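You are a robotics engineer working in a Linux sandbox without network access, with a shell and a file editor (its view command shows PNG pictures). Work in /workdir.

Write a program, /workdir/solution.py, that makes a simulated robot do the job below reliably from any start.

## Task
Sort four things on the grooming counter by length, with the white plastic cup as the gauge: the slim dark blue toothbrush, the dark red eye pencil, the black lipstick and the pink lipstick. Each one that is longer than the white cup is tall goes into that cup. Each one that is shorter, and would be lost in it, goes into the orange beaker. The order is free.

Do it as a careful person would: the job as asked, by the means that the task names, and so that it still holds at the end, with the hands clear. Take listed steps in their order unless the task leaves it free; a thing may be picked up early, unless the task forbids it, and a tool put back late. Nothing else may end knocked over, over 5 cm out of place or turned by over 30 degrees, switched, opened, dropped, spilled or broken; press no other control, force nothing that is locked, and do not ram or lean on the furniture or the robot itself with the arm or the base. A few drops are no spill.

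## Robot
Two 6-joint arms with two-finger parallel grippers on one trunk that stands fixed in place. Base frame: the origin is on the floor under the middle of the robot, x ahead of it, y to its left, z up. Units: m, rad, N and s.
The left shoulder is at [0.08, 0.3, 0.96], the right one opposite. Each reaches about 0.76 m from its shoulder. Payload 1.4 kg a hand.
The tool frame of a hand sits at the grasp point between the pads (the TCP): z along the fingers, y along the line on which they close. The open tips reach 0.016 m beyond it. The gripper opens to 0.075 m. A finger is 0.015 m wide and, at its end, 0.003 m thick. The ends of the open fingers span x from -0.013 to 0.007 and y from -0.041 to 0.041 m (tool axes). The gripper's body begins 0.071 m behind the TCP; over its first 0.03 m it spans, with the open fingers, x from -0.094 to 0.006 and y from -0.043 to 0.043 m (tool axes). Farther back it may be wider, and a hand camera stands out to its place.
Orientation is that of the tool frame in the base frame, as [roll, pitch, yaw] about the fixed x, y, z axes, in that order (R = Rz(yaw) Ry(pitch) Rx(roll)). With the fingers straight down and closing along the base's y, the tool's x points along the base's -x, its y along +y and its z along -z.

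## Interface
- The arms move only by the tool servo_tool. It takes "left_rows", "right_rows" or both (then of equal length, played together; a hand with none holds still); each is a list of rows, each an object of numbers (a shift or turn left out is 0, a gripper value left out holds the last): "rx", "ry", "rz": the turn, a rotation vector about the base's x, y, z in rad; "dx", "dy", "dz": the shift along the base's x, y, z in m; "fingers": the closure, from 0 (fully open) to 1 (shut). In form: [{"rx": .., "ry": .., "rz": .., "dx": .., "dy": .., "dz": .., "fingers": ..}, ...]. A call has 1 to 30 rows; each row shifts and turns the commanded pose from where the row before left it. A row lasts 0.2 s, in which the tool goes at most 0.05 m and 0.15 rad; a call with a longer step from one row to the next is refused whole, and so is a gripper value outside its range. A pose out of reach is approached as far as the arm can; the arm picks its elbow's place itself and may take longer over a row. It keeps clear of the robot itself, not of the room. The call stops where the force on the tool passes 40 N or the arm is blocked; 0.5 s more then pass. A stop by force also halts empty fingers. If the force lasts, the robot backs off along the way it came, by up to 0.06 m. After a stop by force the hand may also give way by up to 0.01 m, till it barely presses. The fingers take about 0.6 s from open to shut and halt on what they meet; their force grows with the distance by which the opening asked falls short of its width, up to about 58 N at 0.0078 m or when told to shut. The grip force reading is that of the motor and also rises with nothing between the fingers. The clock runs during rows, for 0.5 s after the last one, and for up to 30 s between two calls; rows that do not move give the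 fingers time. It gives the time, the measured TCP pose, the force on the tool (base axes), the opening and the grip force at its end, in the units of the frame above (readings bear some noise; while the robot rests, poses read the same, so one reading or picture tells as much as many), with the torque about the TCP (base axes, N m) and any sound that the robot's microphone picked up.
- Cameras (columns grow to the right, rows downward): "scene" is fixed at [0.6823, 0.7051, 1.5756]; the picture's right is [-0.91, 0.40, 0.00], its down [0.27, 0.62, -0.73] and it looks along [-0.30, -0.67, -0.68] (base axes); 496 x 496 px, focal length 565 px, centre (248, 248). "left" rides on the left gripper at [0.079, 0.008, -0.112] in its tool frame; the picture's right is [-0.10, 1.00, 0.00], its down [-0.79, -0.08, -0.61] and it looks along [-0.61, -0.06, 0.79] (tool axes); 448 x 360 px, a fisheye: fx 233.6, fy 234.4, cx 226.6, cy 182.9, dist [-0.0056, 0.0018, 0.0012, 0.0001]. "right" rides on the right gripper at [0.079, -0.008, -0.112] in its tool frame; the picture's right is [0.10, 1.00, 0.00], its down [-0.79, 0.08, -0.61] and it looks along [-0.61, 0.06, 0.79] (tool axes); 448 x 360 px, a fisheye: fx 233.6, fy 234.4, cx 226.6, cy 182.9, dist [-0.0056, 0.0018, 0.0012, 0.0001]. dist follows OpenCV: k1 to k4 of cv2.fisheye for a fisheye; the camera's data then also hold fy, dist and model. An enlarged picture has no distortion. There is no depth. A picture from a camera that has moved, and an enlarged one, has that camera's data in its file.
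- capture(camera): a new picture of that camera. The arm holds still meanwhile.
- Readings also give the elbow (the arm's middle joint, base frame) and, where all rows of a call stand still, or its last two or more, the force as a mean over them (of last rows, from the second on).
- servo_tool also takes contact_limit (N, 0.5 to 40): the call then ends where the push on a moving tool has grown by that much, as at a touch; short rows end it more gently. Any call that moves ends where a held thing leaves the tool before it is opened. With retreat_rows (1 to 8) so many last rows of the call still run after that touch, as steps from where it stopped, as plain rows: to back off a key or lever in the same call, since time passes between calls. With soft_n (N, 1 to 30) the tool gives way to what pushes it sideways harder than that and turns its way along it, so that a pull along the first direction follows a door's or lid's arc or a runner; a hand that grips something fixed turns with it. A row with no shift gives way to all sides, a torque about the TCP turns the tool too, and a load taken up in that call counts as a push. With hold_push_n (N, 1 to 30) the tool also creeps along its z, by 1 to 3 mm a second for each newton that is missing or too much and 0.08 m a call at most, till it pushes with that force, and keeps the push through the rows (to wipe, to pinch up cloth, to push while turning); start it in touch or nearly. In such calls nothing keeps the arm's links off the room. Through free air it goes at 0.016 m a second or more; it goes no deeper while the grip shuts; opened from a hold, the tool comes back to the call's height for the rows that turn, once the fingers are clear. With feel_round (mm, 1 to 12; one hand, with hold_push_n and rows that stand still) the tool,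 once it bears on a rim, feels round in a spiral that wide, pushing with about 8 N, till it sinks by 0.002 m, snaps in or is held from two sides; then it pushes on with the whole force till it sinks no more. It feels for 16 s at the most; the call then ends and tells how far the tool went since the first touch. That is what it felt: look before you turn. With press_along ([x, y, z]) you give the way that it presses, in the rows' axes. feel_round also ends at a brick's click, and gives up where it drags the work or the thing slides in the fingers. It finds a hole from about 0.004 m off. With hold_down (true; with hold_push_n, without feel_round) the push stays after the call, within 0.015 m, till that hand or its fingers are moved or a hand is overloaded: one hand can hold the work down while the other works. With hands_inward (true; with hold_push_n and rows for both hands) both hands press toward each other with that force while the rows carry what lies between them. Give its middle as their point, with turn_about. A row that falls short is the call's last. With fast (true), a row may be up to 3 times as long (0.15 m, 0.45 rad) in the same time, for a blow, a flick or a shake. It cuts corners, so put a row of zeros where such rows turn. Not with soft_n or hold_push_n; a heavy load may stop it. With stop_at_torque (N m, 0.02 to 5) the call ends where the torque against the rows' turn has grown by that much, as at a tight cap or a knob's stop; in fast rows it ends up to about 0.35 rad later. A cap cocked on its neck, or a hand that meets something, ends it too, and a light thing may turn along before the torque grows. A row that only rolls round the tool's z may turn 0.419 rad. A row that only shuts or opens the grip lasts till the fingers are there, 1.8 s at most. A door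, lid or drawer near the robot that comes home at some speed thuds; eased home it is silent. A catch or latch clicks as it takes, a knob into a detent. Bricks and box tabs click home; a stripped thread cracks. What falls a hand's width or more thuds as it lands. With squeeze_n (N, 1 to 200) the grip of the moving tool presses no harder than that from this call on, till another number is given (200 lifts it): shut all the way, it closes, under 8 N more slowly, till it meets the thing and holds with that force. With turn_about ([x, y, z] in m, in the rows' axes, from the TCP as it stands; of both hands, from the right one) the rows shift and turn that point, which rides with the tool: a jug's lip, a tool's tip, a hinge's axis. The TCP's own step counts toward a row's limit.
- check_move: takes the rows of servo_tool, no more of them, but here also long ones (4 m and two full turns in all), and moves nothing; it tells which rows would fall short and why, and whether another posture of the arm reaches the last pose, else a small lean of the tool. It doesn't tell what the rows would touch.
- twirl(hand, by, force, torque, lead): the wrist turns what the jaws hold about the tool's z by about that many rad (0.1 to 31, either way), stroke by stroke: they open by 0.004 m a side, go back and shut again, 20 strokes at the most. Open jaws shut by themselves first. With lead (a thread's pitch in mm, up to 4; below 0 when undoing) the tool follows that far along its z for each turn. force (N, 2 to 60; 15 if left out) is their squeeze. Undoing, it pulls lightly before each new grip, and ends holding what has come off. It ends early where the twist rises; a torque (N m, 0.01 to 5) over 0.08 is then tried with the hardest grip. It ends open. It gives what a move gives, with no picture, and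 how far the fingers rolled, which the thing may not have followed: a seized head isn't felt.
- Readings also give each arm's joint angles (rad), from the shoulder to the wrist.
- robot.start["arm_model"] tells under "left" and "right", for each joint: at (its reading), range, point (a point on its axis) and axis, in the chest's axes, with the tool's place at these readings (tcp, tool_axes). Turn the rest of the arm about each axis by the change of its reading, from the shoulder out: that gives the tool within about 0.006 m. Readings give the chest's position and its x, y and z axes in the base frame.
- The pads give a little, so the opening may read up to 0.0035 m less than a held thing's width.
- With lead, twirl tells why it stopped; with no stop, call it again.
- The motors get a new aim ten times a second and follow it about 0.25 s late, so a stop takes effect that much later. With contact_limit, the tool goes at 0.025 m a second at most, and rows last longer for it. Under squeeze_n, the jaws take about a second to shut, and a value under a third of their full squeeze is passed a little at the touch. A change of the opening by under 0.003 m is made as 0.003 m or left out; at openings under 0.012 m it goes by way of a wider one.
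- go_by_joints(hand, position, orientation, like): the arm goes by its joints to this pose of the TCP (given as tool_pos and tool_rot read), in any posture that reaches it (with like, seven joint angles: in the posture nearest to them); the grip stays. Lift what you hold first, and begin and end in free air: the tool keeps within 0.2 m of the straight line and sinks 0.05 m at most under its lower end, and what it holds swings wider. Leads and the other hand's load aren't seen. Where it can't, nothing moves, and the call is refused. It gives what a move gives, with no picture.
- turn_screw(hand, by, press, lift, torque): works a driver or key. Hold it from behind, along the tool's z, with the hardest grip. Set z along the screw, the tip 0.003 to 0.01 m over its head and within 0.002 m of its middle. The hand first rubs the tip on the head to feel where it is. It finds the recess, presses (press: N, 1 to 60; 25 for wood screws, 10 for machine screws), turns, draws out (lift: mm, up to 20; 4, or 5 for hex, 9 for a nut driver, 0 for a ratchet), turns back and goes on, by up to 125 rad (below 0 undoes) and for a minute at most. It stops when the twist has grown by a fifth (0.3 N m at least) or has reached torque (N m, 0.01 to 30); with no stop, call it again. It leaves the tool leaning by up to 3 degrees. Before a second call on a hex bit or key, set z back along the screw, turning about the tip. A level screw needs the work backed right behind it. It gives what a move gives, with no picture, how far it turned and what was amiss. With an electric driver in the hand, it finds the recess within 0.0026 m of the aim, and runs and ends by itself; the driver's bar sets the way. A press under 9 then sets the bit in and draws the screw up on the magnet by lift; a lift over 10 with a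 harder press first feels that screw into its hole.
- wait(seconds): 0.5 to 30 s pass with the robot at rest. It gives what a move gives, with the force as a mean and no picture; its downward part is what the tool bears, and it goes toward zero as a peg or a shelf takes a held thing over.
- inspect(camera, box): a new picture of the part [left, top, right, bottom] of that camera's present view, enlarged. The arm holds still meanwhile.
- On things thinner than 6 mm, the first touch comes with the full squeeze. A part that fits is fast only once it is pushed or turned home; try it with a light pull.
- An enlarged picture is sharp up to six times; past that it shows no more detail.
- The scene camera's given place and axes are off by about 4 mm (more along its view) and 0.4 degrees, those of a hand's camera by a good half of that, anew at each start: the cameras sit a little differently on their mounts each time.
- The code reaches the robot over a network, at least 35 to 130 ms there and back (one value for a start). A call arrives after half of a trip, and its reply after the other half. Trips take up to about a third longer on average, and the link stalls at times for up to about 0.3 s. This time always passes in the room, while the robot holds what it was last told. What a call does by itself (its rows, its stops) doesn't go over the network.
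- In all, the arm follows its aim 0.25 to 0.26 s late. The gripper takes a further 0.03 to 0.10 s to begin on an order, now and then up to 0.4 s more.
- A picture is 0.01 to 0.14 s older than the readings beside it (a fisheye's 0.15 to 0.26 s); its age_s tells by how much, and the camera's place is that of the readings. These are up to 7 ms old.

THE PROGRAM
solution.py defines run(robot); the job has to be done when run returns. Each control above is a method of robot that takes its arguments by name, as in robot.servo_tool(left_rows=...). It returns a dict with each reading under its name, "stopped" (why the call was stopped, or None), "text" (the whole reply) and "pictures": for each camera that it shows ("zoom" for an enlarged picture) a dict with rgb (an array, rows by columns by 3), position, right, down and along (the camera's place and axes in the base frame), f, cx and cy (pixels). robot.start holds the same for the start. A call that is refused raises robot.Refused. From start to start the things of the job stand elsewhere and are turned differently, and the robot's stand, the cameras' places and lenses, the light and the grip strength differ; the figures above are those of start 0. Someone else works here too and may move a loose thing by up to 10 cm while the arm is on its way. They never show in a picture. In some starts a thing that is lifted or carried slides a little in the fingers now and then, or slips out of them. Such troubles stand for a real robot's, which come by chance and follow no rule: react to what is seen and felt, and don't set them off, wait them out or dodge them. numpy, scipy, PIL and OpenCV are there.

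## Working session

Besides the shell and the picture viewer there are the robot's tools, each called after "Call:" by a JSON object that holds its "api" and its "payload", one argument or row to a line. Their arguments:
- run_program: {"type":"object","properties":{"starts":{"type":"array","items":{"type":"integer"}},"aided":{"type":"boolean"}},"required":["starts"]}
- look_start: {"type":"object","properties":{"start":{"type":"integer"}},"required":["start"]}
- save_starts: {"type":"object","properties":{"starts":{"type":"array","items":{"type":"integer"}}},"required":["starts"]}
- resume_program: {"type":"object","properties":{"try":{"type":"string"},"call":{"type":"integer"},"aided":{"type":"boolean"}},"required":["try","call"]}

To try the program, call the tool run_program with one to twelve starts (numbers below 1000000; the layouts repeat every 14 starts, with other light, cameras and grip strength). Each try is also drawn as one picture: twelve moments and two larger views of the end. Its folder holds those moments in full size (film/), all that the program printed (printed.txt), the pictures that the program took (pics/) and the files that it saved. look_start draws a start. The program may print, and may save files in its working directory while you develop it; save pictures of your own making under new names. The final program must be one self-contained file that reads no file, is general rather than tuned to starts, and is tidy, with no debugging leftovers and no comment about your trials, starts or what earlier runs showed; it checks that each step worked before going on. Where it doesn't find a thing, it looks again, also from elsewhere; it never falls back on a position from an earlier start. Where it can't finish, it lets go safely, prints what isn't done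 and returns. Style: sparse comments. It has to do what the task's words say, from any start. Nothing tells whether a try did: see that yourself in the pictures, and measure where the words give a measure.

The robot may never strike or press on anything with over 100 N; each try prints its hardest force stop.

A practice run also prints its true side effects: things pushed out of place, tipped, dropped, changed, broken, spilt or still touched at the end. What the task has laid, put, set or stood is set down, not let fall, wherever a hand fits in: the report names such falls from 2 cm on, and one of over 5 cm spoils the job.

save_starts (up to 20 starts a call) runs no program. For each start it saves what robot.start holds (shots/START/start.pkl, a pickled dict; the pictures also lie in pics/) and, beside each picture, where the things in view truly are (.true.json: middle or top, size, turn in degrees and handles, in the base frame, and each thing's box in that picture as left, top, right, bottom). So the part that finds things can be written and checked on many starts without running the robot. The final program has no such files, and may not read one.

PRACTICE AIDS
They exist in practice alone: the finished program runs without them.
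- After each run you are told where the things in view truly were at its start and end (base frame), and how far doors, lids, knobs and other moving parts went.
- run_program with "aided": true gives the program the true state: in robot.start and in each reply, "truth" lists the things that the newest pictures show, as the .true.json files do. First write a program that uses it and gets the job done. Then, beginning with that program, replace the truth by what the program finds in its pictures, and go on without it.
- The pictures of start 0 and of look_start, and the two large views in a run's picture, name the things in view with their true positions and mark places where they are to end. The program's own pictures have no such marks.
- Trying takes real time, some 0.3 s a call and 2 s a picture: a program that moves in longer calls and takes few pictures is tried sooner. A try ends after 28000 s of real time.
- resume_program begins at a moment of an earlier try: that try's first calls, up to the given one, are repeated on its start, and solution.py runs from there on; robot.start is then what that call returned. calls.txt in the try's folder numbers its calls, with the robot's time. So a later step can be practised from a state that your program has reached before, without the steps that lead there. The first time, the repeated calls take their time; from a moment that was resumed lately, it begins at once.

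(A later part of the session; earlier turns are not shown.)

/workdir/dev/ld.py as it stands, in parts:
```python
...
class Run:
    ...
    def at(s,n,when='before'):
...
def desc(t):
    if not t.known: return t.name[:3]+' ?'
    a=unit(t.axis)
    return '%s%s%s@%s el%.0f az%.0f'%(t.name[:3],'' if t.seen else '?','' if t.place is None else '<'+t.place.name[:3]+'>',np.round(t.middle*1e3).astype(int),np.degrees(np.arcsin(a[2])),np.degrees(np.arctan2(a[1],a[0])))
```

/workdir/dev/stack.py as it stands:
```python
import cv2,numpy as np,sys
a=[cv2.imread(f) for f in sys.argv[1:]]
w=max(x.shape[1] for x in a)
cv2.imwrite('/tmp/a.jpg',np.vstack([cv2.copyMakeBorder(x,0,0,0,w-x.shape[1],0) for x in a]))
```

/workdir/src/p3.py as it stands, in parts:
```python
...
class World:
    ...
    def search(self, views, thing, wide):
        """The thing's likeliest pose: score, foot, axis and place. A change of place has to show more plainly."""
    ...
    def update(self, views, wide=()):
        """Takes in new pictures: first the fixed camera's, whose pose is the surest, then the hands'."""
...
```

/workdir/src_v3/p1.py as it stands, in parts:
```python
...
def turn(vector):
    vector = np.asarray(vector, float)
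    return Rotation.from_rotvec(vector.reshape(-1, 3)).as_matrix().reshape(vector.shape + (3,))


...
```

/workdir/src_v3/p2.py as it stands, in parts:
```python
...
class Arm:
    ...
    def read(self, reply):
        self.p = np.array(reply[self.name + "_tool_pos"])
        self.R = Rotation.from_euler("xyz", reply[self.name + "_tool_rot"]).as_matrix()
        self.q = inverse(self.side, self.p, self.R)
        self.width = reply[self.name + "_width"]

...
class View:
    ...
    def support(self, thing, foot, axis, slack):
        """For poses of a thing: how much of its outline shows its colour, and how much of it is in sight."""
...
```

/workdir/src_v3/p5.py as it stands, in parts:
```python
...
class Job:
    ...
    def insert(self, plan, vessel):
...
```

```bash
cd /workdir && for s in 8; do echo "== $s"; cat runs/013_start$s/trace.txt | awk '/TEST DROP/{f=1} f{print; n++} n>105{exit}' | cut -c1-230; done
```

```text
== 8
[21 46s] TEST DROP
[23 50s]   glide l [490  45 908] err [ -1.9  -0.7 -40.8]  F [-1.7, 0.0, 4.0]
[24 52s]   shut w=21.0 f=15.7 [483.5  51.  867.5]
[24 52s]   insertion c=0.9 drop=2 lean=-4 foot=[14.1 -7.4]
[26 61s]   glide l [ 600   33 1007] err [-1.3 -0.8 -0.6]  F [-5.8, 1.6, -2.3]
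[30 61s] look4 1.4s pin<lef>@[594  31 990] el53 az-18 x1.00 sc0.90 inhand a=91 s=51 y=0.9 w=21.0
[30 61s]   insertion c=85.7 drop=5 lean=17 foot=[ 9.6 -6.3]
[30 61s]   insertion c=8.2 drop=19 lean=27 foot=[-4.8  2.7]
[31 68s]   glide l [ 635   38 1005] err [-2.2 -1.1 -0.6]  F [-4.6, 2.4, -1.8]
[35 68s] look5 1.2s pin<lef>@[637  35 988] el75 az-23 x1.00 sc0.81 inhand a=94 s=50 y=-0.3 w=21.0
[35 68s]   insertion c=9.1 drop=21 lean=28 foot=[-3.8  4.7]
[35 68s]   insertion c=9.1 drop=24 lean=23 foot=[10.5  8.5]
[36 73s]   glide l [630  31 981] err [-0.   3.  -1.5]  F [-6.0, 2.5, -1.2]
[39 73s] look6 0.5s pin?<lef>@[633  32 963] el72 az-30 x1.00 sc0.86 inhand a=94 s=50 y=-0.3 w=21.0
[40 77s]   glide l [629  17 925] err [-0.4  2.4 -0.1]  F [-4.8, 2.3, 1.5]
[43 77s] look7 0.7s pin?<lef>@[630  19 909] el62 az-28 x1.00 sc0.00 inhand a=94 s=50 y=-0.3 w=21.0
[43 77s] LOWER True
[43 77s]   widest 33
[45 84s]   glide l [570  50 995] err [-0.9 -1.5 -1.4]  F [3.9, -2.3, -0.8]
[45 84s] INSERT True
[46 89s]   glide l [ 350  240 1100] err [ 0.8  0.2 -1.7]  F [-3.2, 0.9, -4.3]
[51 91s] look8 2.1s pin<ora>@[635   2 890] el74 az29 x1.00 sc0.77
[51 91s] PLAN 3.0s black lipstick left D c=1.3 a=54 spin=-2 s=59 drop=6 lean=9
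[52 103s]   glide l [ 541 -129  981] err [-0.6  2.   1.4]  F [-4.9, 4.7, -1.6]
[55 103s] look9 0.7s 
[57 110s]   glide l [ 553 -140  942] err [0.2 0.1 2.3]  F [-5.6, 4.5, -0.8]
[60 110s] look10 0.8s 
[61 114s]   glide l [ 562 -148  910] err [0.1 0.8 3.1]  F [-4.3, 4.0, -0.4]
[62 116s]   shut w=19.6 f=15.8 [ 563.6 -149.7  914. ]
[62 116s] PICK True
[63 118s]   glide l [ 564 -150  926] err [-1.4 -0.  -1.4]  F [-2.5, 3.0, -1.7]
[64 125s] REPLY stopped in row 30 (left hand): the arm was blocked; the commanded pose None []
[64 125s]   glide l [ 562 -150  925] err [-11.5  10.5 -24.8] STOPPED stopped in row 30 (left hand): the arm was blocked; the commanded pose is now the measured one F [-1.5, 2.1, 1.8]
[65 132s] REPLY stopped in row 30 (left hand): the arm was blocked (hand on something  None []
[65 132s]   glide l [ 562 -150  925] err [-31.   27.7 -77.9] STOPPED stopped in row 30 (left hand): the arm was blocked (hand on something outside); the commanded pose is now the measured one F [-0.2, 0.3, -3.3]
[65 132s] TEST DROP
[67 136s]   glide l [ 541 -125  907] err [-17.3  14.7 -40.7]  F [3.9, -4.2, 2.8]
[68 139s]   shut w=20.7 f=17.0 [ 512.3 -101.6  866.8]
[68 139s]   insertion c=0.8 drop=2 lean=9 foot=[-4.8  7.7]
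[70 147s]   glide l [ 620   20 1017] err [ 0.1 -0.3 -2.5]  F [0.3, 0.5, 2.1]
[74 147s] look11 0.9s bla!<lef>@[622  19 987] el87 az-144 x1.00 sc0.05 inhand a=55 s=64 y=-0.3 w=20.6
[74 147s]   insertion c=0.8 drop=2 lean=11 foot=[-7.9  6.9]
[76 153s]   glide l [621  22 988] err [-0.4  1.2 -0.4]  F [-0.8, -0.2, 1.5]
[79 153s] look12 0.8s bla!<lef>@[620  23 960] el88 az-61 x1.00 sc0.03 inhand a=55 s=64 y=-0.3 w=20.6
[82 161s]   glide l [621  20 920] err [ 7.2 -2.5  8.7]  F [-3.2, 1.6, 1.8]
[85 161s] look13 1.0s ora@[627  12 891] el90 az24 x1.03 sc0.65; pin?<ora>@[640  -4 890] el74 az29 x1.00 sc0.00; bla!<lef>@[627  19 901] el84 az-44 x1.00 sc0.00 inhand a=55 s=64 y=-0.3 w=20.6
[85 161s] LOWER True
[85 161s]   widest 30
[87 167s]   glide l [ 575   48 1013] err [-2.  -1.  11.1]  F [0.9, -0.9, -0.8]
[87 167s] INSERT True
[89 173s]   glide l [ 350  240 1100] err [-1.1 -0.4  1.8]  F [2.7, 0.7, 2.9]
[94 175s] look14 2.3s ora@[618  21 891] el90 az-11 x1.03 sc0.87; pin?<ora>@[631   2 890] el74 az29 x1.00 sc0.14; bla<ora>@[631   9 889] el56 az9 x1.00 sc0.54
[94 175s] PLAN 3.0s eye pencil right D c=5.1 a=116 spin=3 s=107 drop=15 lean=23
[95 186s]   glide r [540 -82 949] err [ 0.6 -0.9  1.5]  F [-6.9, -4.1, -1.9]
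[98 186s] look15 0.7s 
[100 190s]   glide r [548 -78 912] err [-0.6  0.5  0.7]  F [1.0, 1.2, 1.2]
[103 190s] look16 0.7s 
[104 194s]   glide r [554 -75 876] err [ 0.5 -0.9  0.6]  F [-0.7, -0.8, 2.7]
[105 196s]   glide r [554 -75 864] err [1.1 0.1 4.6]  F [3.4, 1.8, 3.5]
[106 199s]   shut w=7.0 f=33.8 [556.3 -75.1 868.2]
[106 199s] PICK True
[106 199s]   insertion c=3.5 drop=11 lean=25 foot=[ -0.3 -20. ]
[108 209s]   glide r [ 606  199 1080] err [ 1.  -2.2  3.4]  F [-7.2, -6.6, -0.5]
[112 209s] look17 1.5s eye<rig>@[ 619  198 1035] el76 az92 x1.03 sc0.86 inhand a=116 s=113 y=0.0 w=7.0
[112 209s]   insertion c=2.1 drop=5 lean=25 foot=[ -5.5 -18.9]
[113 214s]   glide r [ 612  195 1051] err [ 0.4 -0.9  1.9]  F [-1.6, -1.6, 0.7]
[116 214s] look18 0.6s eye?<rig>@[ 618  195 1004] el74 az64 x1.03 sc0.82 inhand a=116 s=113 y=0.0 w=7.0
[118 220s]   glide r [617 201 970] err [-0.   0.1  1.7]  F [-4.6, -3.3, 2.4]
[121 220s] look19 0.6s eye?<rig>@[617 196 922] el64 az59 x1.03 sc0.67 inhand a=116 s=113 y=0.0 w=7.0
[121 220s] LOWER True
[121 220s]   widest 47
[123 226s]   glide r [ 569  146 1017] err [-0.5  1.  -2.6]  F [5.5, 4.3, -1.5]
[123 226s] INSERT True
[124 233s]   glide r [ 350 -240 1100] err [-1.   0.4  2.7]  F [2.3, 0.7, 2.5]
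[129 234s] look20 2.5s eye<whi>@[603 207 912] el58 az69 x1.03 sc0.45
[129 234s] PLAN 5.2s toothbrush left Rs c=5.5 a=118 spin=0 s=69 to=[522.3 -50.2] turn=-79
[131 248s]   glide l [473 306 948] err [-0.4 -0.8 -0.5]  F [0.5, -0.3, 1.7]
[134 248s] look21 0.6s 
[137 257s]   glide l [481 310 912] err [ 0.9 -0.8  0.2]  F [-0.5, -1.1, 2.9]
[140 257s] look22 0.7s 
[142 262s]   glide l [487 314 875] err [ 0.1 -0.8 -1.1]  F [0.3, -0.4, 2.2]
[143 264s]   glide l [487 314 864] err [-4.  -0.5  8.8]  F [2.8, -0.2, 1.7]
[144 267s]   shut w=8.9 f=33.9 [482.  313.7 870.4]
[144 267s] PICK True
[144 267s]   laying c=0.1 [502.9 -25.5 870.2]
[147 278s]   glide l [497 -20 911] err [-0.8  0.8 -3.6]  F [-4.8, 3.5, -0.4]
[150 278s] look23 1.0s ora@[609 -45 891] el90 az-36 x1.03 sc0.84; pin?<ora>@[626 -66 891] el74 az29 x1.00 sc0.00; bla?<ora>@[626 -59 890] el55 az9 x1.00 sc0.23; too<lef>@[526 -50 881] el6 az137 x1.04 sc0.43 inhand a=-56 s=141 y=-4
[150 278s]   laying c=0.2 [492.6 -16.5 876.8]
[152 284s]   glide l [493 -16 885] err [-0.5 -1.   0.2]  F [-1.1, -0.2, 2.1]
[153 286s]   glide l [493 -16 877] err [-1.9  1.8  6.4]  F [3.7, -1.6, 0.8]
[155 291s]   glide l [463  15 982] err [-2.5 -1.2 12.4]  F [1.1, -2.1, -2.8]
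[155 291s] SET_DOWN True
[157 297s]   glide l [ 350  240 1100] err [-0.3 -0.2  0. ]  F [2.3, 0.5, 3.2]
[162 298s] look24 1.6s too@[518 -47 855] el0 az133 x1.04 sc0.66
[162 298s] PLAN 1.3s toothbrush right D c=6.1 a=79 spin=-11 s=103 drop=3 lean=0
[164 310s]   glide r [500 -41 952] err [-0.5  0.2  2.5]  F [-5.6, -4.0, -2.1]
[167 310s] look25 0.5s 
[169 317s]   glide r [505 -41 914] err [-1.  -0.  -0.6]  F [0.7, 1.3, 1.7]
[172 317s] look26 0.7s 
[173 320s]   glide r [509 -41 876] err [-1.2  0.1  0.8]  F [-0.7, 0.4, 0.7]
[174 322s]   glide r [509 -41 865] err [-0.2  0.2  7.4]  F [0.9, 2.5, 4.9]
[175 325s]   shut w=9.3 f=32.4 [509.8 -40.5 870.6]
[175 325s] PICK True
[175 325s]   insertion c=4.0 drop=2 lean=3 foot=[ 10.4 -10.2]
[177 337s]   glide r [ 563  166 1075] err [-0.6 -2.   1.1]  F [-5.2, -5.3, -1.3]
[181 337s] look27 0.7s too<rig>@[ 572  178 1071] el81 az168 x1.04 sc0.74 inhand a=78 s=101 y=0.4 w=9.5
```

```bash
cd /workdir && for s in 7; do echo "== $s"; grep -v "glide.*\]  F" runs/013_start$s/trace.txt | cut -c1-200 | head -150; done
```

```text
== 7
[7 12s] look1 5.0s whi@[625 144 899] el90 az-121 x1.02 sc0.56; ora@[576 -50 891] el90 az-41 x1.02 sc0.91; pin@[492  52 886] el90 az-161 x1.00 sc0.86; bla@[ 565 -138  886] el90 az156 x1.00 sc0.77; eye@
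[7 12s] edge [465.  -10.6]
[7 12s] PLAN 3.1s pink lipstick right D c=0.9 a=52 spin=2 s=63 drop=3 lean=-3
[11 26s] look2 0.9s 
[16 30s] look3 0.9s 
[18 37s]   shut w=18.6 f=19.5 [487.3  50.1 912.5]
[18 37s] PICK True
[21 48s] TEST DROP
[22 49s] REPLY None thud, thud, thud, thud []
[23 50s] REPLY stopped in row 2 (right hand): the force on the tool passed its limit  None []
[23 50s]   glide r [443  23 895] err [ -0.2   3.6 -39.4] STOPPED stopped in row 2 (right hand): the force on the tool passed its limit at 50 N (the readings are from after the stop); the commanded pos
[24 52s]   shut w=0.0 f=0.0 [448.5  31.3 858.6]
[24 52s]   insertion c=0.9 drop=2 lean=-1 foot=[14.4  4.9]
[25 60s] INSERT False
[33 70s] look4 1.6s pin!@[559 -57 989] el86 az42 x1.00 sc0.00
[37 79s] look5 1.3s pin@[484 -91 860] el-0 az91 x1.00 sc0.18
[39 89s] LOOK_FROM_ELSEWHERE None
[39 89s] PLAN 4.1s pink lipstick right Ds c=3.0 a=62 spin=-3 s=57 drop=11 lean=3
[44 103s] look6 1.8s pin!@[483 -91 860] el-0 az90 x1.00 sc0.15
[44 103s] PICK False
[52 120s] look7 2.3s pin!@[483 -92 860] el-0 az90 x1.00 sc0.10
[56 130s] look8 1.5s pin?@[483 -92 860] el-0 az90 x1.00 sc0.18
[57 138s] LOOK_FROM_ELSEWHERE None
[61 145s] look9 1.6s pin!@[483 -92 860] el-0 az90 x1.00 sc0.16
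[62 154s] LOOK_FROM_ELSEWHERE None
[66 161s] look10 1.5s pin?@[483 -92 860] el-0 az90 x1.00 sc0.17
[67 169s] LOOK_FROM_ELSEWHERE None
[71 176s] look11 1.8s pin?@[483 -92 860] el-0 az90 x1.00 sc0.17
[72 185s] LOOK_FROM_ELSEWHERE None
[72 185s] PLAN 2.6s black lipstick right D c=1.6 a=47 spin=-2 s=63 drop=2 lean=-0
[76 192s] look12 2.0s pin ? sc0.15
[81 199s] look13 2.0s pin ? sc0.11
[83 206s]   shut w=20.0 f=18.3 [ 558.2 -141.2  912.1]
[83 206s] PICK True
[86 216s] TEST DROP
[88 219s] REPLY stopped in row 6 (right hand): the force on the tool passed its limit  None []
[88 219s]   glide r [ 537 -154  910] err [ 17.4   4.  -37.9] STOPPED stopped in row 6 (right hand): the force on the tool passed its limit at 40 N (the readings are from after the stop); the commanded
[89 221s]   shut w=20.6 f=17.1 [ 548.9 -150.5  875.5]
[89 221s]   insertion c=0.8 drop=2 lean=-2 foot=[13.5  7.5]
[95 228s] look14 3.0s ora@[570 -43 891] el90 az-32 x1.03 sc0.91; pin ? sc0.13; bla<rig>@[536 -68 985] el48 az27 x1.02 sc0.85 inhand a=97 s=63 y=-0.3 w=20.6
[95 228s]   insertion c=135.0 drop=3 lean=10 foot=[16.7  7.4]
[95 228s]   insertion c=6.3 drop=15 lean=24 foot=[-3.  -4.9]
[101 238s] look15 2.7s pin ? sc0.12; bla<rig>@[575 -24 981] el55 az17 x1.02 sc0.75 inhand a=97 s=62 y=0.3 w=20.6
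[101 238s]   insertion c=6.5 drop=15 lean=24 foot=[-2.1 -5.4]
[101 238s]   insertion c=6.5 drop=15 lean=24 foot=[-3.7 -0.5]
[106 246s] look16 2.1s pin ? sc0.24; bla?<rig>@[577 -29 965] el60 az16 x1.02 sc0.61 inhand a=97 s=62 y=0.3 w=20.6
[111 254s] look17 2.0s pin ? sc0.19; bla?<rig>@[580 -44 906] el63 az16 x1.02 sc0.00 inhand a=97 s=62 y=0.3 w=20.6
[111 254s] LOWER True
[111 254s]   widest 30
[113 261s] INSERT True
[120 268s] look18 3.3s pin ? sc0.08; bla<ora>@[590 -45 889] el65 az45 x1.02 sc0.56
[120 268s] PLAN 2.5s eye pencil left D c=5.7 a=64 spin=10 s=109 drop=2 lean=6
[125 286s] look19 1.8s pin ? sc0.11
[130 292s] look20 1.6s pin ? sc0.00
[133 300s]   shut w=6.7 f=18.3 [474.5 -26.4 870.7]
[133 300s] PICK True
[133 300s]   insertion c=1.9 drop=2 lean=16 foot=[7.5 9.6]
[134 304s] REPLY stopped in row 13 (left hand): the held thing left the tool; the comma None []
[134 304s]   glide l [ 618  136 1082] err [-134.6 -151.6 -154.6] STOPPED stopped in row 13 (left hand): the held thing left the tool; the commanded pose is now the measured one F [-1.9, 0.0, -0.2]
[134 304s] INSERT False
[143 321s] look21 3.2s pin ? sc0.07; eye@[470 -59 854] el0 az89 x1.01 sc0.79
[143 321s] PLAN 2.0s eye pencil left D c=2.8 a=70 spin=3 s=107 drop=2 lean=15
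[148 337s] look22 1.7s pin@[474 -41 886] el90 az-116 x1.00 sc0.18
[149 340s] PICK None
[149 340s] PLAN 2.4s pink lipstick left D c=2.3 a=63 spin=-33 s=63 drop=10 lean=6
[154 356s] look23 1.6s pin!@[475 -41 886] el90 az-111 x1.00 sc0.03
[154 356s] PICK False
[161 368s] look24 1.3s pin!@[475 -41 886] el90 az-115 x1.00 sc0.07
[165 376s] look25 1.3s pin!@[475 -41 886] el90 az-119 x1.00 sc0.04
[166 384s] LOOK_FROM_ELSEWHERE None
[170 392s] look26 1.5s pin!@[475 -41 886] el90 az-122 x1.00 sc0.03
[171 401s] LOOK_FROM_ELSEWHERE None
[176 410s] look27 1.5s pin!@[475 -41 886] el90 az-123 x1.00 sc0.16
[178 421s] LOOK_FROM_ELSEWHERE None
[184 431s] look28 1.6s pin!@[475 -41 886] el90 az-122 x1.00 sc0.13
[187 443s] LOOK_FROM_ELSEWHERE None
[187 443s] PLAN 2.7s eye pencil left D c=3.3 a=70 spin=3 s=107 drop=2 lean=11
[192 456s] look29 1.9s pin@[466 -37 886] el90 az37 x1.00 sc0.09
[193 460s] PICK None
[193 460s] PLAN 3.0s eye pencil right R c=46.5 a=135 spin=15 s=39 to=[605.4 158.1] turn=-10
[193 460s] PLAN 1.6s toothbrush left D c=3.3 a=88 spin=3 s=122 drop=2 lean=20
[198 473s] look30 1.8s pin!@[466 -37 886] el90 az37 x1.00 sc0.08
[203 480s] look31 1.8s pin!@[466 -37 886] el90 az37 x1.00 sc0.08
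[206 489s]   shut w=9.1 f=29.4 [479.7 367.1 865. ]
[206 489s] PICK True
[206 489s]   insertion c=1.9 drop=2 lean=25 foot=[-19.3  -2.5]
[212 501s] look32 1.9s pin?@[466 -37 886] el90 az37 x1.00 sc0.07; too<lef>@[ 655  164 1053] el63 az7 x1.02 sc0.67 inhand a=87 s=125 y=0.6 w=9.1
[212 501s]   insertion c=1.9 drop=2 lean=26 foot=[-20.1  -0.3]
[216 506s] look33 0.7s pin?@[466 -37 886] el90 az37 x1.00 sc0.00; eye?@[470 -59 855] el0 az89 x1.01 sc0.00; too?<lef>@[ 649  158 1017] el62 az0 x1.02 sc0.64 inhand a=87 s=125 y=0.6 w=9.1
[220 511s] look34 0.6s pin?@[465 -37 886] el90 az37 x1.00 sc0.00; eye?@[470 -59 855] el0 az89 x1.01 sc0.00; too?<lef>@[643 145 944] el63 az0 x1.02 sc0.52 inhand a=87 s=125 y=0.6 w=9.1
[220 511s] LOWER True
[220 511s]   widest 50
[222 517s] INSERT True
[228 523s] look35 3.5s pin!@[466 -37 886] el90 az37 x1.00 sc0.10; too<whi>@[647 142 934] el56 az8 x1.02 sc0.75
[228 523s] PLAN 2.6s pink lipstick right D c=1.3 a=52 spin=13 s=63 drop=7 lean=9
[233 535s] look36 1.7s pin!@[466 -37 886] el90 az37 x1.00 sc0.06
[233 535s] PICK False
[241 546s] look37 1.8s pin!@[466 -37 886] el90 az37 x1.00 sc0.09
[246 557s] look38 1.4s pin!@[466 -37 886] el90 az37 x1.00 sc0.15
[248 567s] LOOK_FROM_ELSEWHERE None
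[252 575s] look39 1.5s pin!@[466 -37 886] el90 az37 x1.00 sc0.13
[253 584s] LOOK_FROM_ELSEWHERE None
[257 591s] look40 1.4s pin!@[466 -37 886] el90 az37 x1.00 sc0.10
[258 600s] LOOK_FROM_ELSEWHERE None
[262 606s] look41 1.5s pin!@[466 -37 886] el90 az37 x1.00 sc0.09
[263 614s] LOOK_FROM_ELSEWHERE None
[263 614s] PLAN 2.7s eye pencil left D c=4.0 a=71 spin=3 s=108 drop=6 lean=16
[268 627s] look42 1.9s 
[269 631s] PICK None
[269 631s] PLAN 2.9s pink lipstick left D c=2.9 a=61 spin=-51 s=62 drop=11 lean=6
[274 647s] look43 1.7s pin!@[465 -39 886] el90 az-68 x1.00 sc0.08
[274 647s] PICK False
[281 660s] look44 1.7s pin!@[465 -39 886] el90 az-68 x1.00 sc0.09
[286 671s] look45 1.5s pin!@[465 -39 886] el90 az-68 x1.00 sc0.13
[288 682s] LOOK_FROM_ELSEWHERE None
[293 688s] look46 1.5s pin!@[465 -39 886] el90 az-68 x1.00 sc0.10
[295 697s] LOOK_FROM_ELSEWHERE None
[300 704s] look47 1.4s pin!@[465 -39 886] el90 az-68 x1.00 sc0.09
[302 714s] LOOK_FROM_ELSEWHERE None
[307 723s] look48 1.3s pin!@[465 -39 886] el90 az-68 x1.00 sc0.16
[309 733s] LOOK_FROM_ELSEWHERE None
[309 733s] PLAN 2.7s eye pencil left D c=3.1 a=69 spin=3 s=101 drop=2 lean=18
[314 747s] look49 1.9s pin@[464 -57 886] el90 az-171 x1.00 sc0.20
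[315 750s] PICK None
[315 750s] PLAN 3.0s pink lipstick left D c=2.6 a=51 spin=-8 s=57 drop=13 lean=8
[320 765s] look50 1.6s pin!@[464 -57 886] el90 az-172 x1.00 sc0.01
[320 765s] PICK False
[327 776s] look51 1.8s pin!@[464 -57 886] el90 az-172 x1.00 sc0.04
[331 786s] look52 1.6s pin!@[465 -57 886] el90 az-172 x1.00 sc0.03
[332 794s] LOOK_FROM_ELSEWHERE None
[337 802s] look53 1.7s pin!@[465 -57 886] el90 az-172 x1.00 sc0.06
[339 812s] LOOK_FROM_ELSEWHERE None
[344 821s] look54 1.3s pin!@[464 -57 886] el90 az-171 x1.00 sc0.06
[346 830s] LOOK_FROM_ELSEWHERE None
[350 838s] look55 1.5s pin!@[465 -57 886] el90 az-172 x1.00 sc0.06
[351 846s] LOOK_FROM_ELSEWHERE None
[351 846s] PLAN 2.9s eye pencil left D c=4.1 a=70 spin=3 s=107 drop=2 lean=-6
[356 859s] look56 2.0s pin@[465 -45 886] el90 az-166 x1.00 sc0.12
[357 863s] PICK None
[357 863s] PLAN 2.7s eye pencil left R c=40.1 a=64 spin=9 s=104 to=[ 525.2 -145.8] turn=134
[357 863s] PLAN 2.7s eye pencil right R c=39.9 a=135 spin=13 s=39 to=[ 601.1 -149.7] turn=-29
```

```bash
cd /workdir && python dev/stack.py runs/013_start8/look22.jpg runs/013_start8/look23.jpg; grep -n "look23" runs/013_start8/trace.txt; ls runs/013_start8/film; sed -n '140,152p' runs/013_start8/calls.txt | cut -c1-200
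```

```text
104:[150 278s] look23 1.0s ora@[609 -45 891] el90 az-36 x1.03 sc0.84; pin?<ora>@[626 -66 891] el74 az29 x1.00 sc0.00; bla?<ora>@[626 -59 890] el55 az9 x1.00 sc0.23; too<lef>@[526 -50 881] el6 az137 x1.04 sc0.43 inhand a=-56 s=141 y=-4.0 w=9.0
00_0s.png
01_30s.png
02_61s.png
03_84s.png
04_110s.png
05_147s.png
06_206s.png
07_247s.png
08_296s.png
09_317s.png
10_341s.png
11_360s.png
140 257.6 s capture
141 260.4 s servo_tool
142 262.0 s servo_tool
143 264.1 s servo_tool
144 266.7 s servo_tool
145 274.0 s servo_tool
146 276.8 s servo_tool
147 278.0 s servo_tool
148 278.1 s capture
149 278.3 s inspect
150 278.4 s capture
151 282.6 s servo_tool
152 284.3 s servo_tool
```

View /tmp/a.jpg

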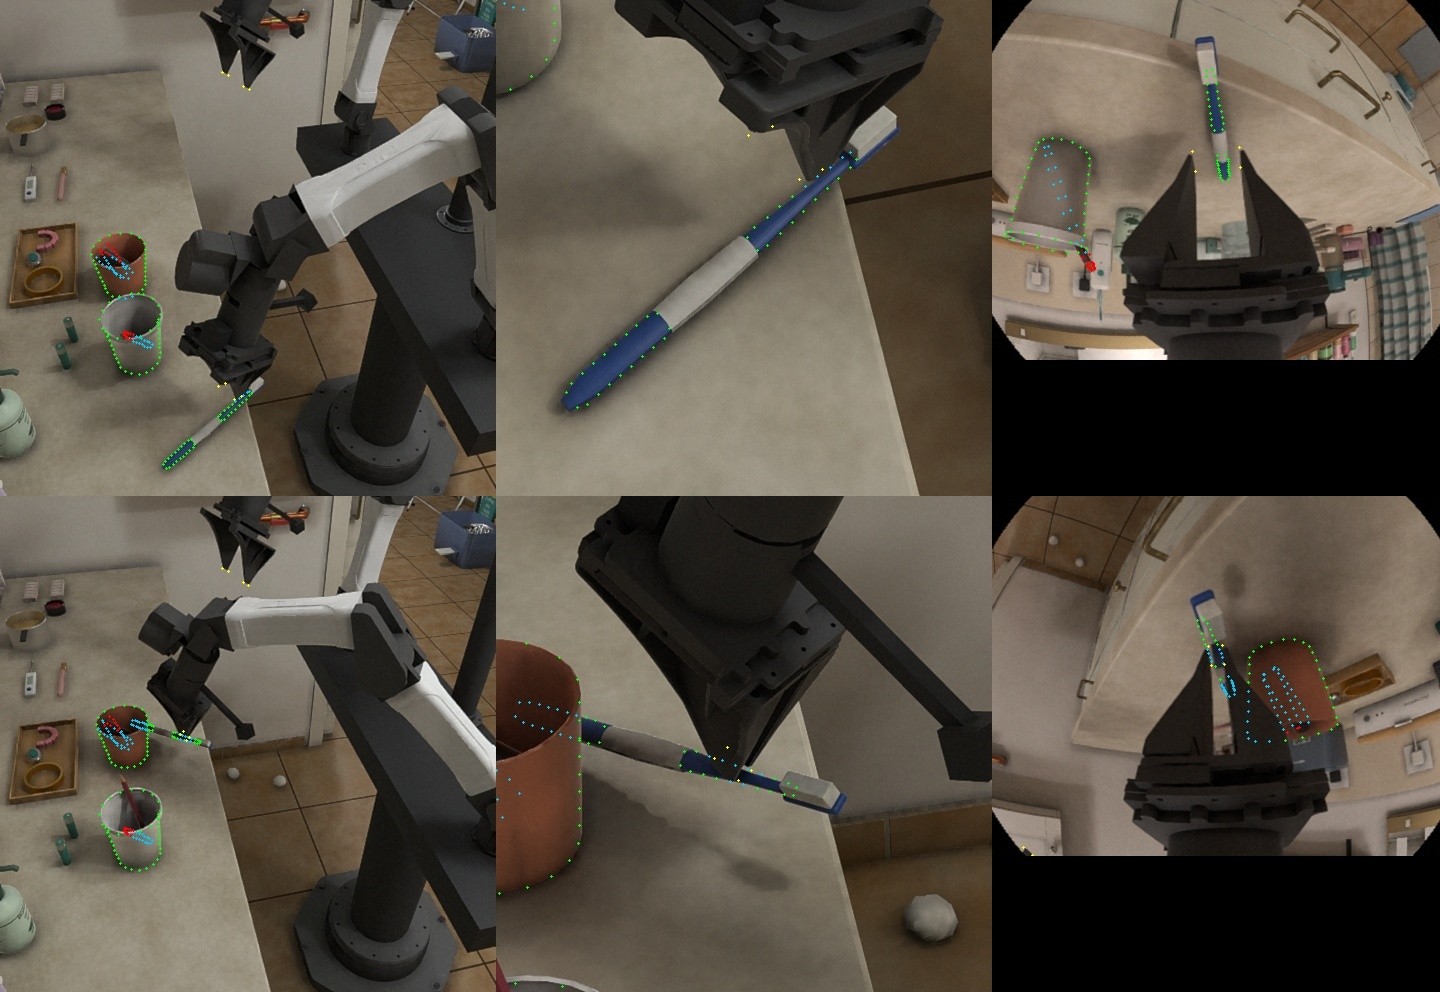

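```bash
cd /workdir && cat dev/ld.py | head -40; cat > /tmp/rp.py <<'EOF'
import pickle, sys, numpy as np
sys.path.insert(0,'/workdir')
src=''.join(open(f'/workdir/src/p{i}.py').read() for i in range(1,6)); exec(src)
np.set_printoptions(precision=0,suppress=True,linewidth=200)
start,log=pickle.load(open('/workdir/runs/013_start8/log.pkl','rb'))
st=pickle.load(open('/workdir/runs/013_start8/states.pkl','rb'))
for i in range(141,148):
    n,k,r=log[i]
    print(i,n,len(k.get('left_rows',[])),np.array(r['left_tool_pos'])*1e3, r['left_tool_rot'], r['left_width'], r['left_wrist_force'], r.get('heard'))
r=log[143][2]
p=np.array(r['left_tool_pos']); R=Rotation.from_euler('xyz',r['left_tool_rot']).as_matrix()
s=st[22]['before']; foot,axis=s['in_hand']; print(foot*1e3,axis*100)
for i in range(144,147):
    for row in log[i][1]['left_rows']:
        p=p+[row.get(a,0) for a in('dx','dy','dz')]; R=turn([row.get(a,0) for a in('rx','ry','rz')])@R
        print(i,p*1e3,(p+R@foot)*1e3,(p+R@(foot+axis*0.186))*1e3)
EOF
python /tmp/rp.py | awk 'NR<10 || NR%3==0'
```

```text
import sys,pickle,glob,time
exec(''.join(open(f).read() for f in sorted(glob.glob('/workdir/src/p[1-9].py'))))
np.set_printoptions(precision=2,suppress=True,linewidth=200)
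class Run:
    def __init__(s,name):
        s.start,s.log=pickle.load(open('/workdir/runs/'+name+'/log.pkl','rb'));s.S=pickle.load(open('/workdir/runs/'+name+'/states.pkl','rb'))
        s.w=World(s);v=s.at(1,'after');s.w.edge,s.w.clutter=s.S[1]['before']['edge'],s.S[1]['before']['clutter']
        for x in v:x.shade()
        s.w.survey,s.w.origin=v,{t:t.middle for t in s.w.things}
    def at(s,n,when='before'):
        w=s.w;d=s.S[n-1][when];by={o.name:o for o in w.things+w.arms};by[None]=None
        w.belief.x[:]=d['x'];w.belief.P=d['P'].copy();w.in_hand=d['in_hand'];w.counter_tone={by[k]:v for k,v in d['tone'].items()}
        for t,(k,se,pl,f) in zip(w.things,d['things']): t.known,t.seen,t.place,t.fell_at=k,se,by[pl],f
        for a,v in zip(w.arms,d['arms']): a.p,a.R,a.q,a.width,a.way=v
        s.wide=[by[k] for k in s.S[n-1]['wide']];views=[]
        for name,k,rep in s.log[slice(*s.S[n-1]['calls'])]:
            for cam,pic in rep.get('pictures',{}).items():
                views.append(View(pic,w,by.get(cam)));views[-1].rgb=pic['rgb']
        return views
def desc(t):
    if not t.known: return t.name[:3]+' ?'
    a=unit(t.axis)
    return '%s%s%s@%s el%.0f az%.0f'%(t.name[:3],'' if t.seen else '?','' if t.place is None else '<'+t.place.name[:3]+'>',np.round(t.middle*1e3).astype(int),np.degrees(np.arcsin(a[2])),np.degrees(np.arctan2(a[1],a[0])))
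141 servo_tool 5 [485. 320. 878.] [3.129, 0.534, -2.586] 0.0303 [0.3, -0.4, 2.2] None
142 servo_tool 6 [481. 321. 876.] [3.121, 0.521, -2.59] 0.0303 [2.8, -0.2, 1.7] None
143 servo_tool 3 [480. 321. 874.] [3.126, 0.517, -2.592] 0.0089 [1.8, -0.3, 1.1] None
144 servo_tool 30 [506.   7. 961.] [3.065, 0.74, 2.382] 0.009 [-3.9, 2.9, 0.6] None
145 servo_tool 11 [496. -17. 930.] [3.107, 0.518, 2.29] 0.009 [-6.4, 5.0, -1.9] None
146 servo_tool 3 [497. -19. 911.] [3.11, 0.51, 2.297] 0.009 [-4.8, 3.5, -0.4] NoneTraceback (most recent call last):
  File "/tmp/rp.py", line 9, in <module>
    print(i,n,len(k.get('left_rows',[])),np.array(r['left_tool_pos'])*1e3, r['left_tool_rot'], r['left_width'], r['left_wrist_force'], r.get('heard'))
                                                  ~^^^^^^^^^^^^^^^^^
KeyError: 'left_tool_pos'
```

```bash
cd /workdir && sed -i 's/range(141,148)/range(141,147)/' /tmp/rp.py && python /tmp/rp.py | awk 'NR>6' | awk 'NR<3 || NR%2==0'; grep -n "look2[0-3]" runs/013_start8/trace.txt | cut -c1-300
```

```text
[-106.   -2.   72.] [ 91.  -0. -48.]
144 [479. 321. 894.] [589. 387. 885.] [426. 285. 876.]
144 [479. 319. 903.] [589. 384. 894.] [426. 283. 884.]
144 [484. 319. 917.] [595. 384. 911.] [432. 283. 898.]
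144 [493. 319. 938.] [603. 384. 936.] [441. 283. 917.]
144 [502. 319. 965.] [612. 384. 967.] [451. 284. 941.]
144 [509. 319. 997.] [ 619.  385. 1004.] [460. 284. 971.]
144 [ 518.  304. 1020.] [ 632.  363. 1033.] [468. 272. 992.]
144 [ 523.  267. 1014.] [ 644.  310. 1026.] [469. 243. 986.]
144 [ 525.  229. 1018.] [ 650.  253. 1033.] [467. 213. 989.]
144 [ 523.  189. 1023.] [ 650.  194. 1040.] [464. 182. 993.]
144 [ 518.  148. 1028.] [ 644.  134. 1048.] [460. 150. 997.]
144 [ 511.  109. 1029.] [ 633.   76. 1052.] [455. 120. 996.]
144 [ 513.   75. 1007.] [ 629.   24. 1028.] [459.  96. 975.]
144 [511.  43. 985.] [ 619.  -24. 1004.] [461.  71. 954.]
144 [508.  14. 964.] [606. -67. 982.] [461.  49. 933.]
145 [502. -13. 945.] [ 590. -104.  962.] [460.  28. 914.]
145 [497. -23. 932.] [ 582. -119.  941.] [456.  21. 905.]
145 [498. -22. 928.] [ 583. -118.  927.] [455.  23. 906.]
145 [496. -21. 926.] [ 581. -117.  917.] [452.  25. 907.]
145 [495. -20. 924.] [ 579. -115.  912.] [450.  27. 907.]
145 [495. -19. 924.] [ 579. -115.  912.] [450.  27. 908.]
146 [497. -21. 906.] [ 582. -116.  893.] [452.  25. 889.]
92:[129 234s] look20 2.5s eye<whi>@[603 207 912] el58 az69 x1.03 sc0.45
95:[134 248s] look21 0.6s 
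97:[140 257s] look22 0.7s 
104:[150 278s] look23 1.0s ora@[609 -45 891] el90 az-36 x1.03 sc0.84; pin?<ora>@[626 -66 891] el74 az29 x1.00 sc0.00; bla?<ora>@[626 -59 890] el55 az9 x1.00 sc0.23; too<lef>@[526 -50 881] el6 az137 x1.04 sc0.43 inhand a=-56 s=141 y=-4.0 w=9.0
```

```bash
cd /workdir && python - <<'EOF'
import pickle
start,log=pickle.load(open('/workdir/runs/013_start8/log.pkl','rb'))
rows=log[144][1]['left_rows']+log[145][1]['left_rows']
open('solution.py','w').write('''import cv2, numpy as np
rows=%r
def run(robot):
    ims=[]
    for a,b in ((0,8),(8,14),(14,18),(18,22),(22,26),(26,30)):
        r=robot.servo_tool(left_rows=rows[a:b]); print(r['left_tool_pos'], r['left_width'], r['left_grip_force'])
        im=robot.capture(camera='scene')['pictures']['scene']['rgb']
        ims.append(im[:,:,::-1])
    cv2.imwrite('way.jpg',np.vstack([np.hstack(ims[:3]),np.hstack(ims[3:])]))
'''%rows)
EOF
```

```text
(no output)
```

Call:
{"api": "resume_program", "payload": {
  "try": "013_start8",
  "call": 144
}}

```text
start 8: the program ran to its end; ended at 277 s after 12 calls; force stops 0; side effects: beaker was pushed out of place; spare toothbrush is still touched; picture: runs/014_start8/film.png
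truly, at the start (base frame, m): eye pencil middle [0.511, -0.082, 0.854], turned 18.0 degrees; rinsing cup middle [0.604, 0.197, 0.898], turned -106.0 degrees; lipstick middle [0.564, -0.14, 0.882], turned 90.0 degrees; measuring beaker middle [0.618, 0.028, 0.89], turned 14.0 degrees; lipstick middle [0.494, 0.05, 0.882], turned 90.0 degrees; spare toothbrush middle [0.51, 0.336, 0.858], turned 122.0 degrees; lipstick cap middle [0.564, -0.14, 0.901], turned 90.0 degrees; lipstick cap middle [0.494, 0.05, 0.901], turned 90.0 degrees; rechargeable battery middle [0.714, 0.19, 0.875], turned 90.0 degrees; gel brush middle [0.735, -0.311, 0.856], turned -92.0 degrees; rechargeable battery middle [0.704, 0.14, 0.875], turned 90.0 degrees; brush soap bottle middle [0.78, 0.3, 0.906], turned -90.0 degrees; electric toothbrush power button middle [0.763, 0.41, 0.94], slid to -0.0 (shut 0.0, open 0.002); brush soap bottle pump middle [0.774, 0.3, 0.99], slid to -0.0 (shut 0.0, open 0.014); electric toothbrush middle [0.78, 0.41, 0.95], turned -90.0 degrees; mouth guard middle [0.754, -0.11, 0.86], turned 90.0 degrees
truly, at the end (base frame, m): eye pencil middle [0.611, 0.202, 0.907], turned 65.0 degrees; rinsing cup middle [0.604, 0.197, 0.898], turned -106.0 degrees; lipstick middle [0.619, -0.025, 0.904], turned 59.0 degrees; measuring beaker middle [0.615, -0.028, 0.89], turned 11.0 degrees; lipstick middle [0.615, -0.024, 0.879], turned 96.0 degrees; spare toothbrush middle [0.543, -0.01, 0.939], turned 53.0 degrees; lipstick cap middle [0.605, -0.018, 0.894], turned 61.0 degrees; lipstick cap middle [0.626, -0.036, 0.888], turned 96.0 degrees; rechargeable battery middle [0.704, 0.14, 0.875], turned 90.0 degrees; brass bangle middle [0.754, 0.005, 0.861], turned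 90.0 degrees; jewellery tray middle [0.754, -0.05, 0.858], turned -90.0 degrees; rechargeable battery middle [0.714, 0.19, 0.875], turned 90.0 degrees; mouth guard middle [0.754, -0.11, 0.86], turned 90.0 degrees; silver brooch middle [0.776, -0.06, 0.859], turned 110.0 degrees; dental drawer middle [0.681, -0.008, 0.707], slid to 0.0 (shut 0.0, open 0.4); brush soap bottle pump middle [0.774, 0.3, 0.99], slid to -0.0 (shut 0.0, open 0.014)
truly, parts that move: electric toothbrush power button slides from 0 (shut) to 2 (open) mm: -0 at the start, -0 to -0 on the way, -0 at the end; brush soap bottle pump slides from 0 (shut) to 14 (open) mm: -0 at the start, -0 to -0 on the way, -0 at the end; nail drawer slides from 0 (shut) to 400 (open) mm: 0 at the start, 0 to 0 on the way, 0 at the end; dental drawer slides from 0 (shut) to 400 (open) mm: 0 at the start, 0 to 0 on the way, 0 at the end; toothbrush head turns from 0 (shut) to 360 (open) degrees: -0 at the start, -0 to -0 on the way, -0 at the end; make-up drawer slides from 0 (shut) to 400 (open) mm: 0 at the start, 0 to 0 on the way, 0 at the end
[0.498, 0.3193, 0.9467] 0.0092 15.6
[0.518, 0.2909, 1.013] 0.0092 15.8
[0.5215, 0.2129, 1.0217] 0.0092 15.8
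[0.5099, 0.1332, 1.0312] 0.009 15.9
[0.5099, 0.0651, 0.9995] 0.009 15.6
[0.5079, 0.0072, 0.9591] 0.0092 16.1
```

```bash
cd /workdir && ls runs/014_start8
```

```text
calls.txt
film
film.png
pics
printed.txt
solution.py
way.jpg
```

View /workdir/runs/014_start8/way.jpg

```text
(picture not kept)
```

```bash
cd /workdir && python - <<'EOF'
import glob,re
rows=[]
for f in sorted(glob.glob('runs/0[01][0-9]_*/trace.txt')):
    n=f.split('/')[1]
    if int(n[:3])<9: continue
    plan=None;w=None
    for l in open(f):
        m=re.search(r'PLAN [\d.]+s (\w+ ?\w*) (left|right) (\w+) c=[\d.]+ a=(-?\d+) spin=(-?\d+) s=(\d+)',l)
        if m: plan=m.groups()
        m=re.search(r'shut w=([\d.]+) f=([\d.]+)',l)
        if m: w=m.groups()
        m=re.search(r'inhand a=(-?\d+) s=(-?\d+) y=(-?[\d.]+) w=([\d.]+)',l)
        if m and plan and 'lip' not in plan[0]:
            a,s=int(plan[3]),int(plan[5]); L=186 if 'tooth' in plan[0] else 130
            if 's' in plan[2]: a,s=a-180,L-s
            rows.append((plan[0][:5],plan[2],s,n,a,int(m[1])-a,int(m[2])-s,w)); plan=None
for r in sorted(rows):
    if r[0]=='tooth' or abs(r[5])>5: print(*r)
print(len(rows))
EOF
```

```text
eye p R 40 011_start104 134 8 -8 ('7.3', '22.8')
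tooth D 103 012_start2 70 0 8 ('9.9', '26.1')
tooth D 103 013_start8 79 -1 -2 ('9.3', '32.4')
tooth D 106 011_start110 81 -1 -1 ('9.1', '35.3')
tooth D 110 009_start21 81 -1 5 ('9.1', '30.0')
tooth D 110 010_start25 76 -1 -2 ('9.4', '17.0')
tooth D 111 009_start24 74 -1 7 ('9.1', '33.7')
tooth D 111 011_start113 79 -1 2 ('9.2', '27.9')
tooth D 112 010_start16 80 0 6 ('9.2', '29.8')
tooth D 113 010_start18 79 -1 7 ('9.3', '28.7')
tooth D 114 011_start106 73 -1 3 ('9.0', '36.2')
tooth D 114 012_start1 74 0 2 ('9.2', '28.7')
tooth D 115 010_start17 112 -3 4 ('9.0', '30.3')
tooth D 115 011_start105 82 -2 2 ('9.1', '27.9')
tooth D 115 011_start109 118 0 -3 ('8.9', '32.0')
tooth D 115 012_start5 76 -5 8 ('9.4', '32.3')
tooth D 116 011_start107 64 -3 6 ('9.1', '31.7')
tooth D 119 011_start103 77 0 4 ('9.2', '29.9')
tooth D 119 013_start10 74 -7 6 ('9.7', '31.1')
tooth D 120 009_start15 72 1 2 ('9.0', '28.6')
tooth D 120 010_start14 78 0 8 ('9.0', '30.3')
tooth D 120 010_start22 80 0 7 ('9.7', '27.4')
tooth D 120 011_start108 81 -9 2 ('9.0', '36.1')
tooth D 120 012_start4 74 -1 5 ('9.9', '26.2')
tooth D 121 009_start19 82 2 1 ('9.3', '25.5')
tooth D 121 012_start3 109 0 -3 ('9.3', '29.8')
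tooth D 122 011_start102 80 -1 4 ('9.8', '27.1')
tooth D 122 013_start7 88 -1 3 ('9.1', '29.4')
tooth D 122 013_start9 66 -1 9 ('9.4', '16.6')
tooth D 123 009_start23 71 -3 7 ('9.4', '20.3')
tooth D 123 009_start26 78 1 5 ('9.7', '31.5')
tooth D 123 010_start20 77 -1 3 ('9.2', '21.2')
tooth D 124 011_start101 108 -1 -9 ('9.0', '34.2')
tooth D 124 013_start6 76 -1 3 ('9.1', '35.4')
tooth D 125 010_start27 76 -3 5 ('9.0', '32.7')
tooth D 125 011_start104 83 -1 5 ('9.1', '33.0')
tooth D 125 011_start111 60 -1 0 ('9.8', '21.8')
tooth D 125 012_start0 85 0 1 ('9.6', '30.2')
tooth Rs 78 010_start18 -61 1 12 ('9.5', '30.3')
tooth Rs 90 011_start106 -75 -2 9 ('9.0', '36.5')
tooth Rs 99 010_start14 -75 0 7 ('9.0', '33.1')
tooth Rs 101 011_start102 -73 1 5 ('9.0', '32.6')
tooth Rs 102 009_start19 -68 2 11 ('9.3', '27.8')
tooth Rs 102 011_start110 -73 0 11 ('8.9', '35.1')
tooth Rs 102 012_start5 -58 3 7 ('9.0', '24.8')
tooth Rs 103 011_start104 -78 2 9 ('9.5', '31.8')
tooth Rs 106 009_start24 -61 4 8 ('8.9', '36.6')
tooth Rs 107 013_start6 -74 3 6 ('8.9', '34.1')
tooth Rs 108 012_start4 -68 0 9 ('8.9', '28.2')
tooth Rs 110 009_start26 -76 2 7 ('9.0', '35.3')
tooth Rs 110 010_start20 -75 0 3 ('9.6', '31.6')
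tooth Rs 113 010_start16 -75 3 15 ('8.8', '32.4')
tooth Rs 113 012_start0 -76 3 4 ('9.0', '34.2')
tooth Rs 115 012_start2 -73 1 4 ('9.0', '31.1')
tooth Rs 117 012_start1 -74 1 1 ('9.2', '17.3')
tooth Rs 117 013_start8 -62 6 24 ('8.9', '33.9')
tooth Rs 119 011_start113 -80 0 9 ('9.6', '29.2')
tooth Rs 119 013_start10 -72 1 9 ('9.5', '31.4')
tooth Rs 120 010_start27 -71 19 12 ('9.0', '22.7')
tooth Rs 120 011_start103 -69 4 7 ('9.2', '28.9')
tooth Rs 124 011_start108 -77 1 5 ('9.0', '35.2')
tooth Rs 124 011_start109 -59 0 7 ('8.9', '29.8')
tooth Rs 127 009_start15 -75 0 10 ('9.0', '28.1')
tooth Rs 127 010_start25 -53 3 15 ('9.5', '26.8')
tooth Rs 129 010_start22 -79 4 6 ('9.4', '29.2')
113
```

```bash
cd /workdir && cat dev/sub.py && cat > /tmp/ph.py <<'EOF'
exec(open('/workdir/dev/ld.py').read())
r=Run('013_start7'); w=r.w; pin=w.items[0]
for n in (4,5,22,29,49,56):
    v=r.at(n,'before')
    rec=w.recheck
    def spy(views,things,wide):
        rec(views,things,wide); print('   recheck',len(views),desc(pin),[tuple(np.round(x.support(pin,pin.foot,pin.axis,.002),2)) for x in views])
    w.recheck=spy
    w.update(v,r.wide); w.recheck=rec
    print(n,desc(pin),[tuple(np.round(x.support(pin,pin.foot,pin.axis,.002),2)) for x in v])
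EOF
OMP_NUM_THREADS=1 python /tmp/ph.py | sed 's/np.float64//g'; python dev/stack.py runs/013_start7/look05.jpg runs/013_start7/look22.jpg
```

```text
def sub(f,a,b):
    f='/workdir/src/'+f+'.py' if '/' not in f else f
    s=open(f).read();assert s.count(a)==1,(f,a,s.count(a));open(f,'w').write(s.replace(a,b))
def between(f,a,b,new):
    f='/workdir/src/'+f+'.py' if '/' not in f else f
    s=open(f).read();assert s.count(a)==1,(f,a,s.count(a));i=s.index(a);j=s.index(b,i+1) if b else len(s);open(f,'w').write(s[:i]+new+s[j:])
   recheck 2 pin?@[559 -57 989] el86 az42 [((0.0), (1.0)), ((0.0), (1.0))]
   recheck 4 pin?@[559 -57 989] el86 az42 [((0.0), (1.0)), ((0.0), (1.0)), ((0.0), (1.0)), ((0.0), (1.0))]
4 pin?@[559 -57 989] el86 az42 [((0.0), (1.0)), ((0.0), (1.0)), ((0.0), (1.0)), ((0.0), (1.0))]
   recheck 2 pin?@[559 -57 989] el86 az42 [((0.0), (1.0)), ((0.0), (1.0))]
   recheck 3 pin@[481 -97 860] el0 az-89 [((0.29), (0.58)), ((0.45), (0.67)), ((0.42), (1.0))]
5 pin@[484 -93 860] el0 az-89 [((0.18), (0.5)), ((0.29), (0.67)), ((0.0), (1.0))]
   recheck 2 pin ? [((0.13), (0.42)), ((0.09), (0.5))]
   recheck 3 pin@[468 -46 886] el90 az0 [((0.14), (0.42)), ((0.12), (0.42)), ((0.86), (1.0))]
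22 pin@[465 -52 886] el90 az-147 [((0.01), (0.25)), ((0.0), (0.33)), ((0.35), (1.0))]
   recheck 2 pin ? [((0.08), (0.42)), ((0.0), (0.42))]
   recheck 3 pin@[470 -47 886] el90 az0 [((0.16), (0.42)), ((0.08), (0.42)), ((0.83), (0.92))]
29 pin@[464 -51 886] el90 az-41 [((0.0), (0.25)), ((0.0), (0.33)), ((0.31), (1.0))]
   recheck 2 pin ? [((0.13), (0.42)), ((0.08), (0.42))]
   recheck 3 pin@[467 -52 886] el90 az0 [((0.15), (0.42)), ((0.16), (0.42)), ((0.77), (0.92))]
49 pin@[475 -56 886] el90 az-25 [((0.08), (0.5)), ((0.06), (0.67)), ((0.42), (1.0))]
   recheck 2 pin ? [((0.0), (0.08)), ((0.0), (0.25))]
   recheck 3 pin@[467 -48 886] el90 az0 [((0.16), (0.33)), ((0.09), (0.42)), ((0.79), (0.92))]
56 pin@[465 -47 886] el90 az-173 [((0.02), (0.33)), ((0.0), (0.33)), ((0.37), (1.0))]
```

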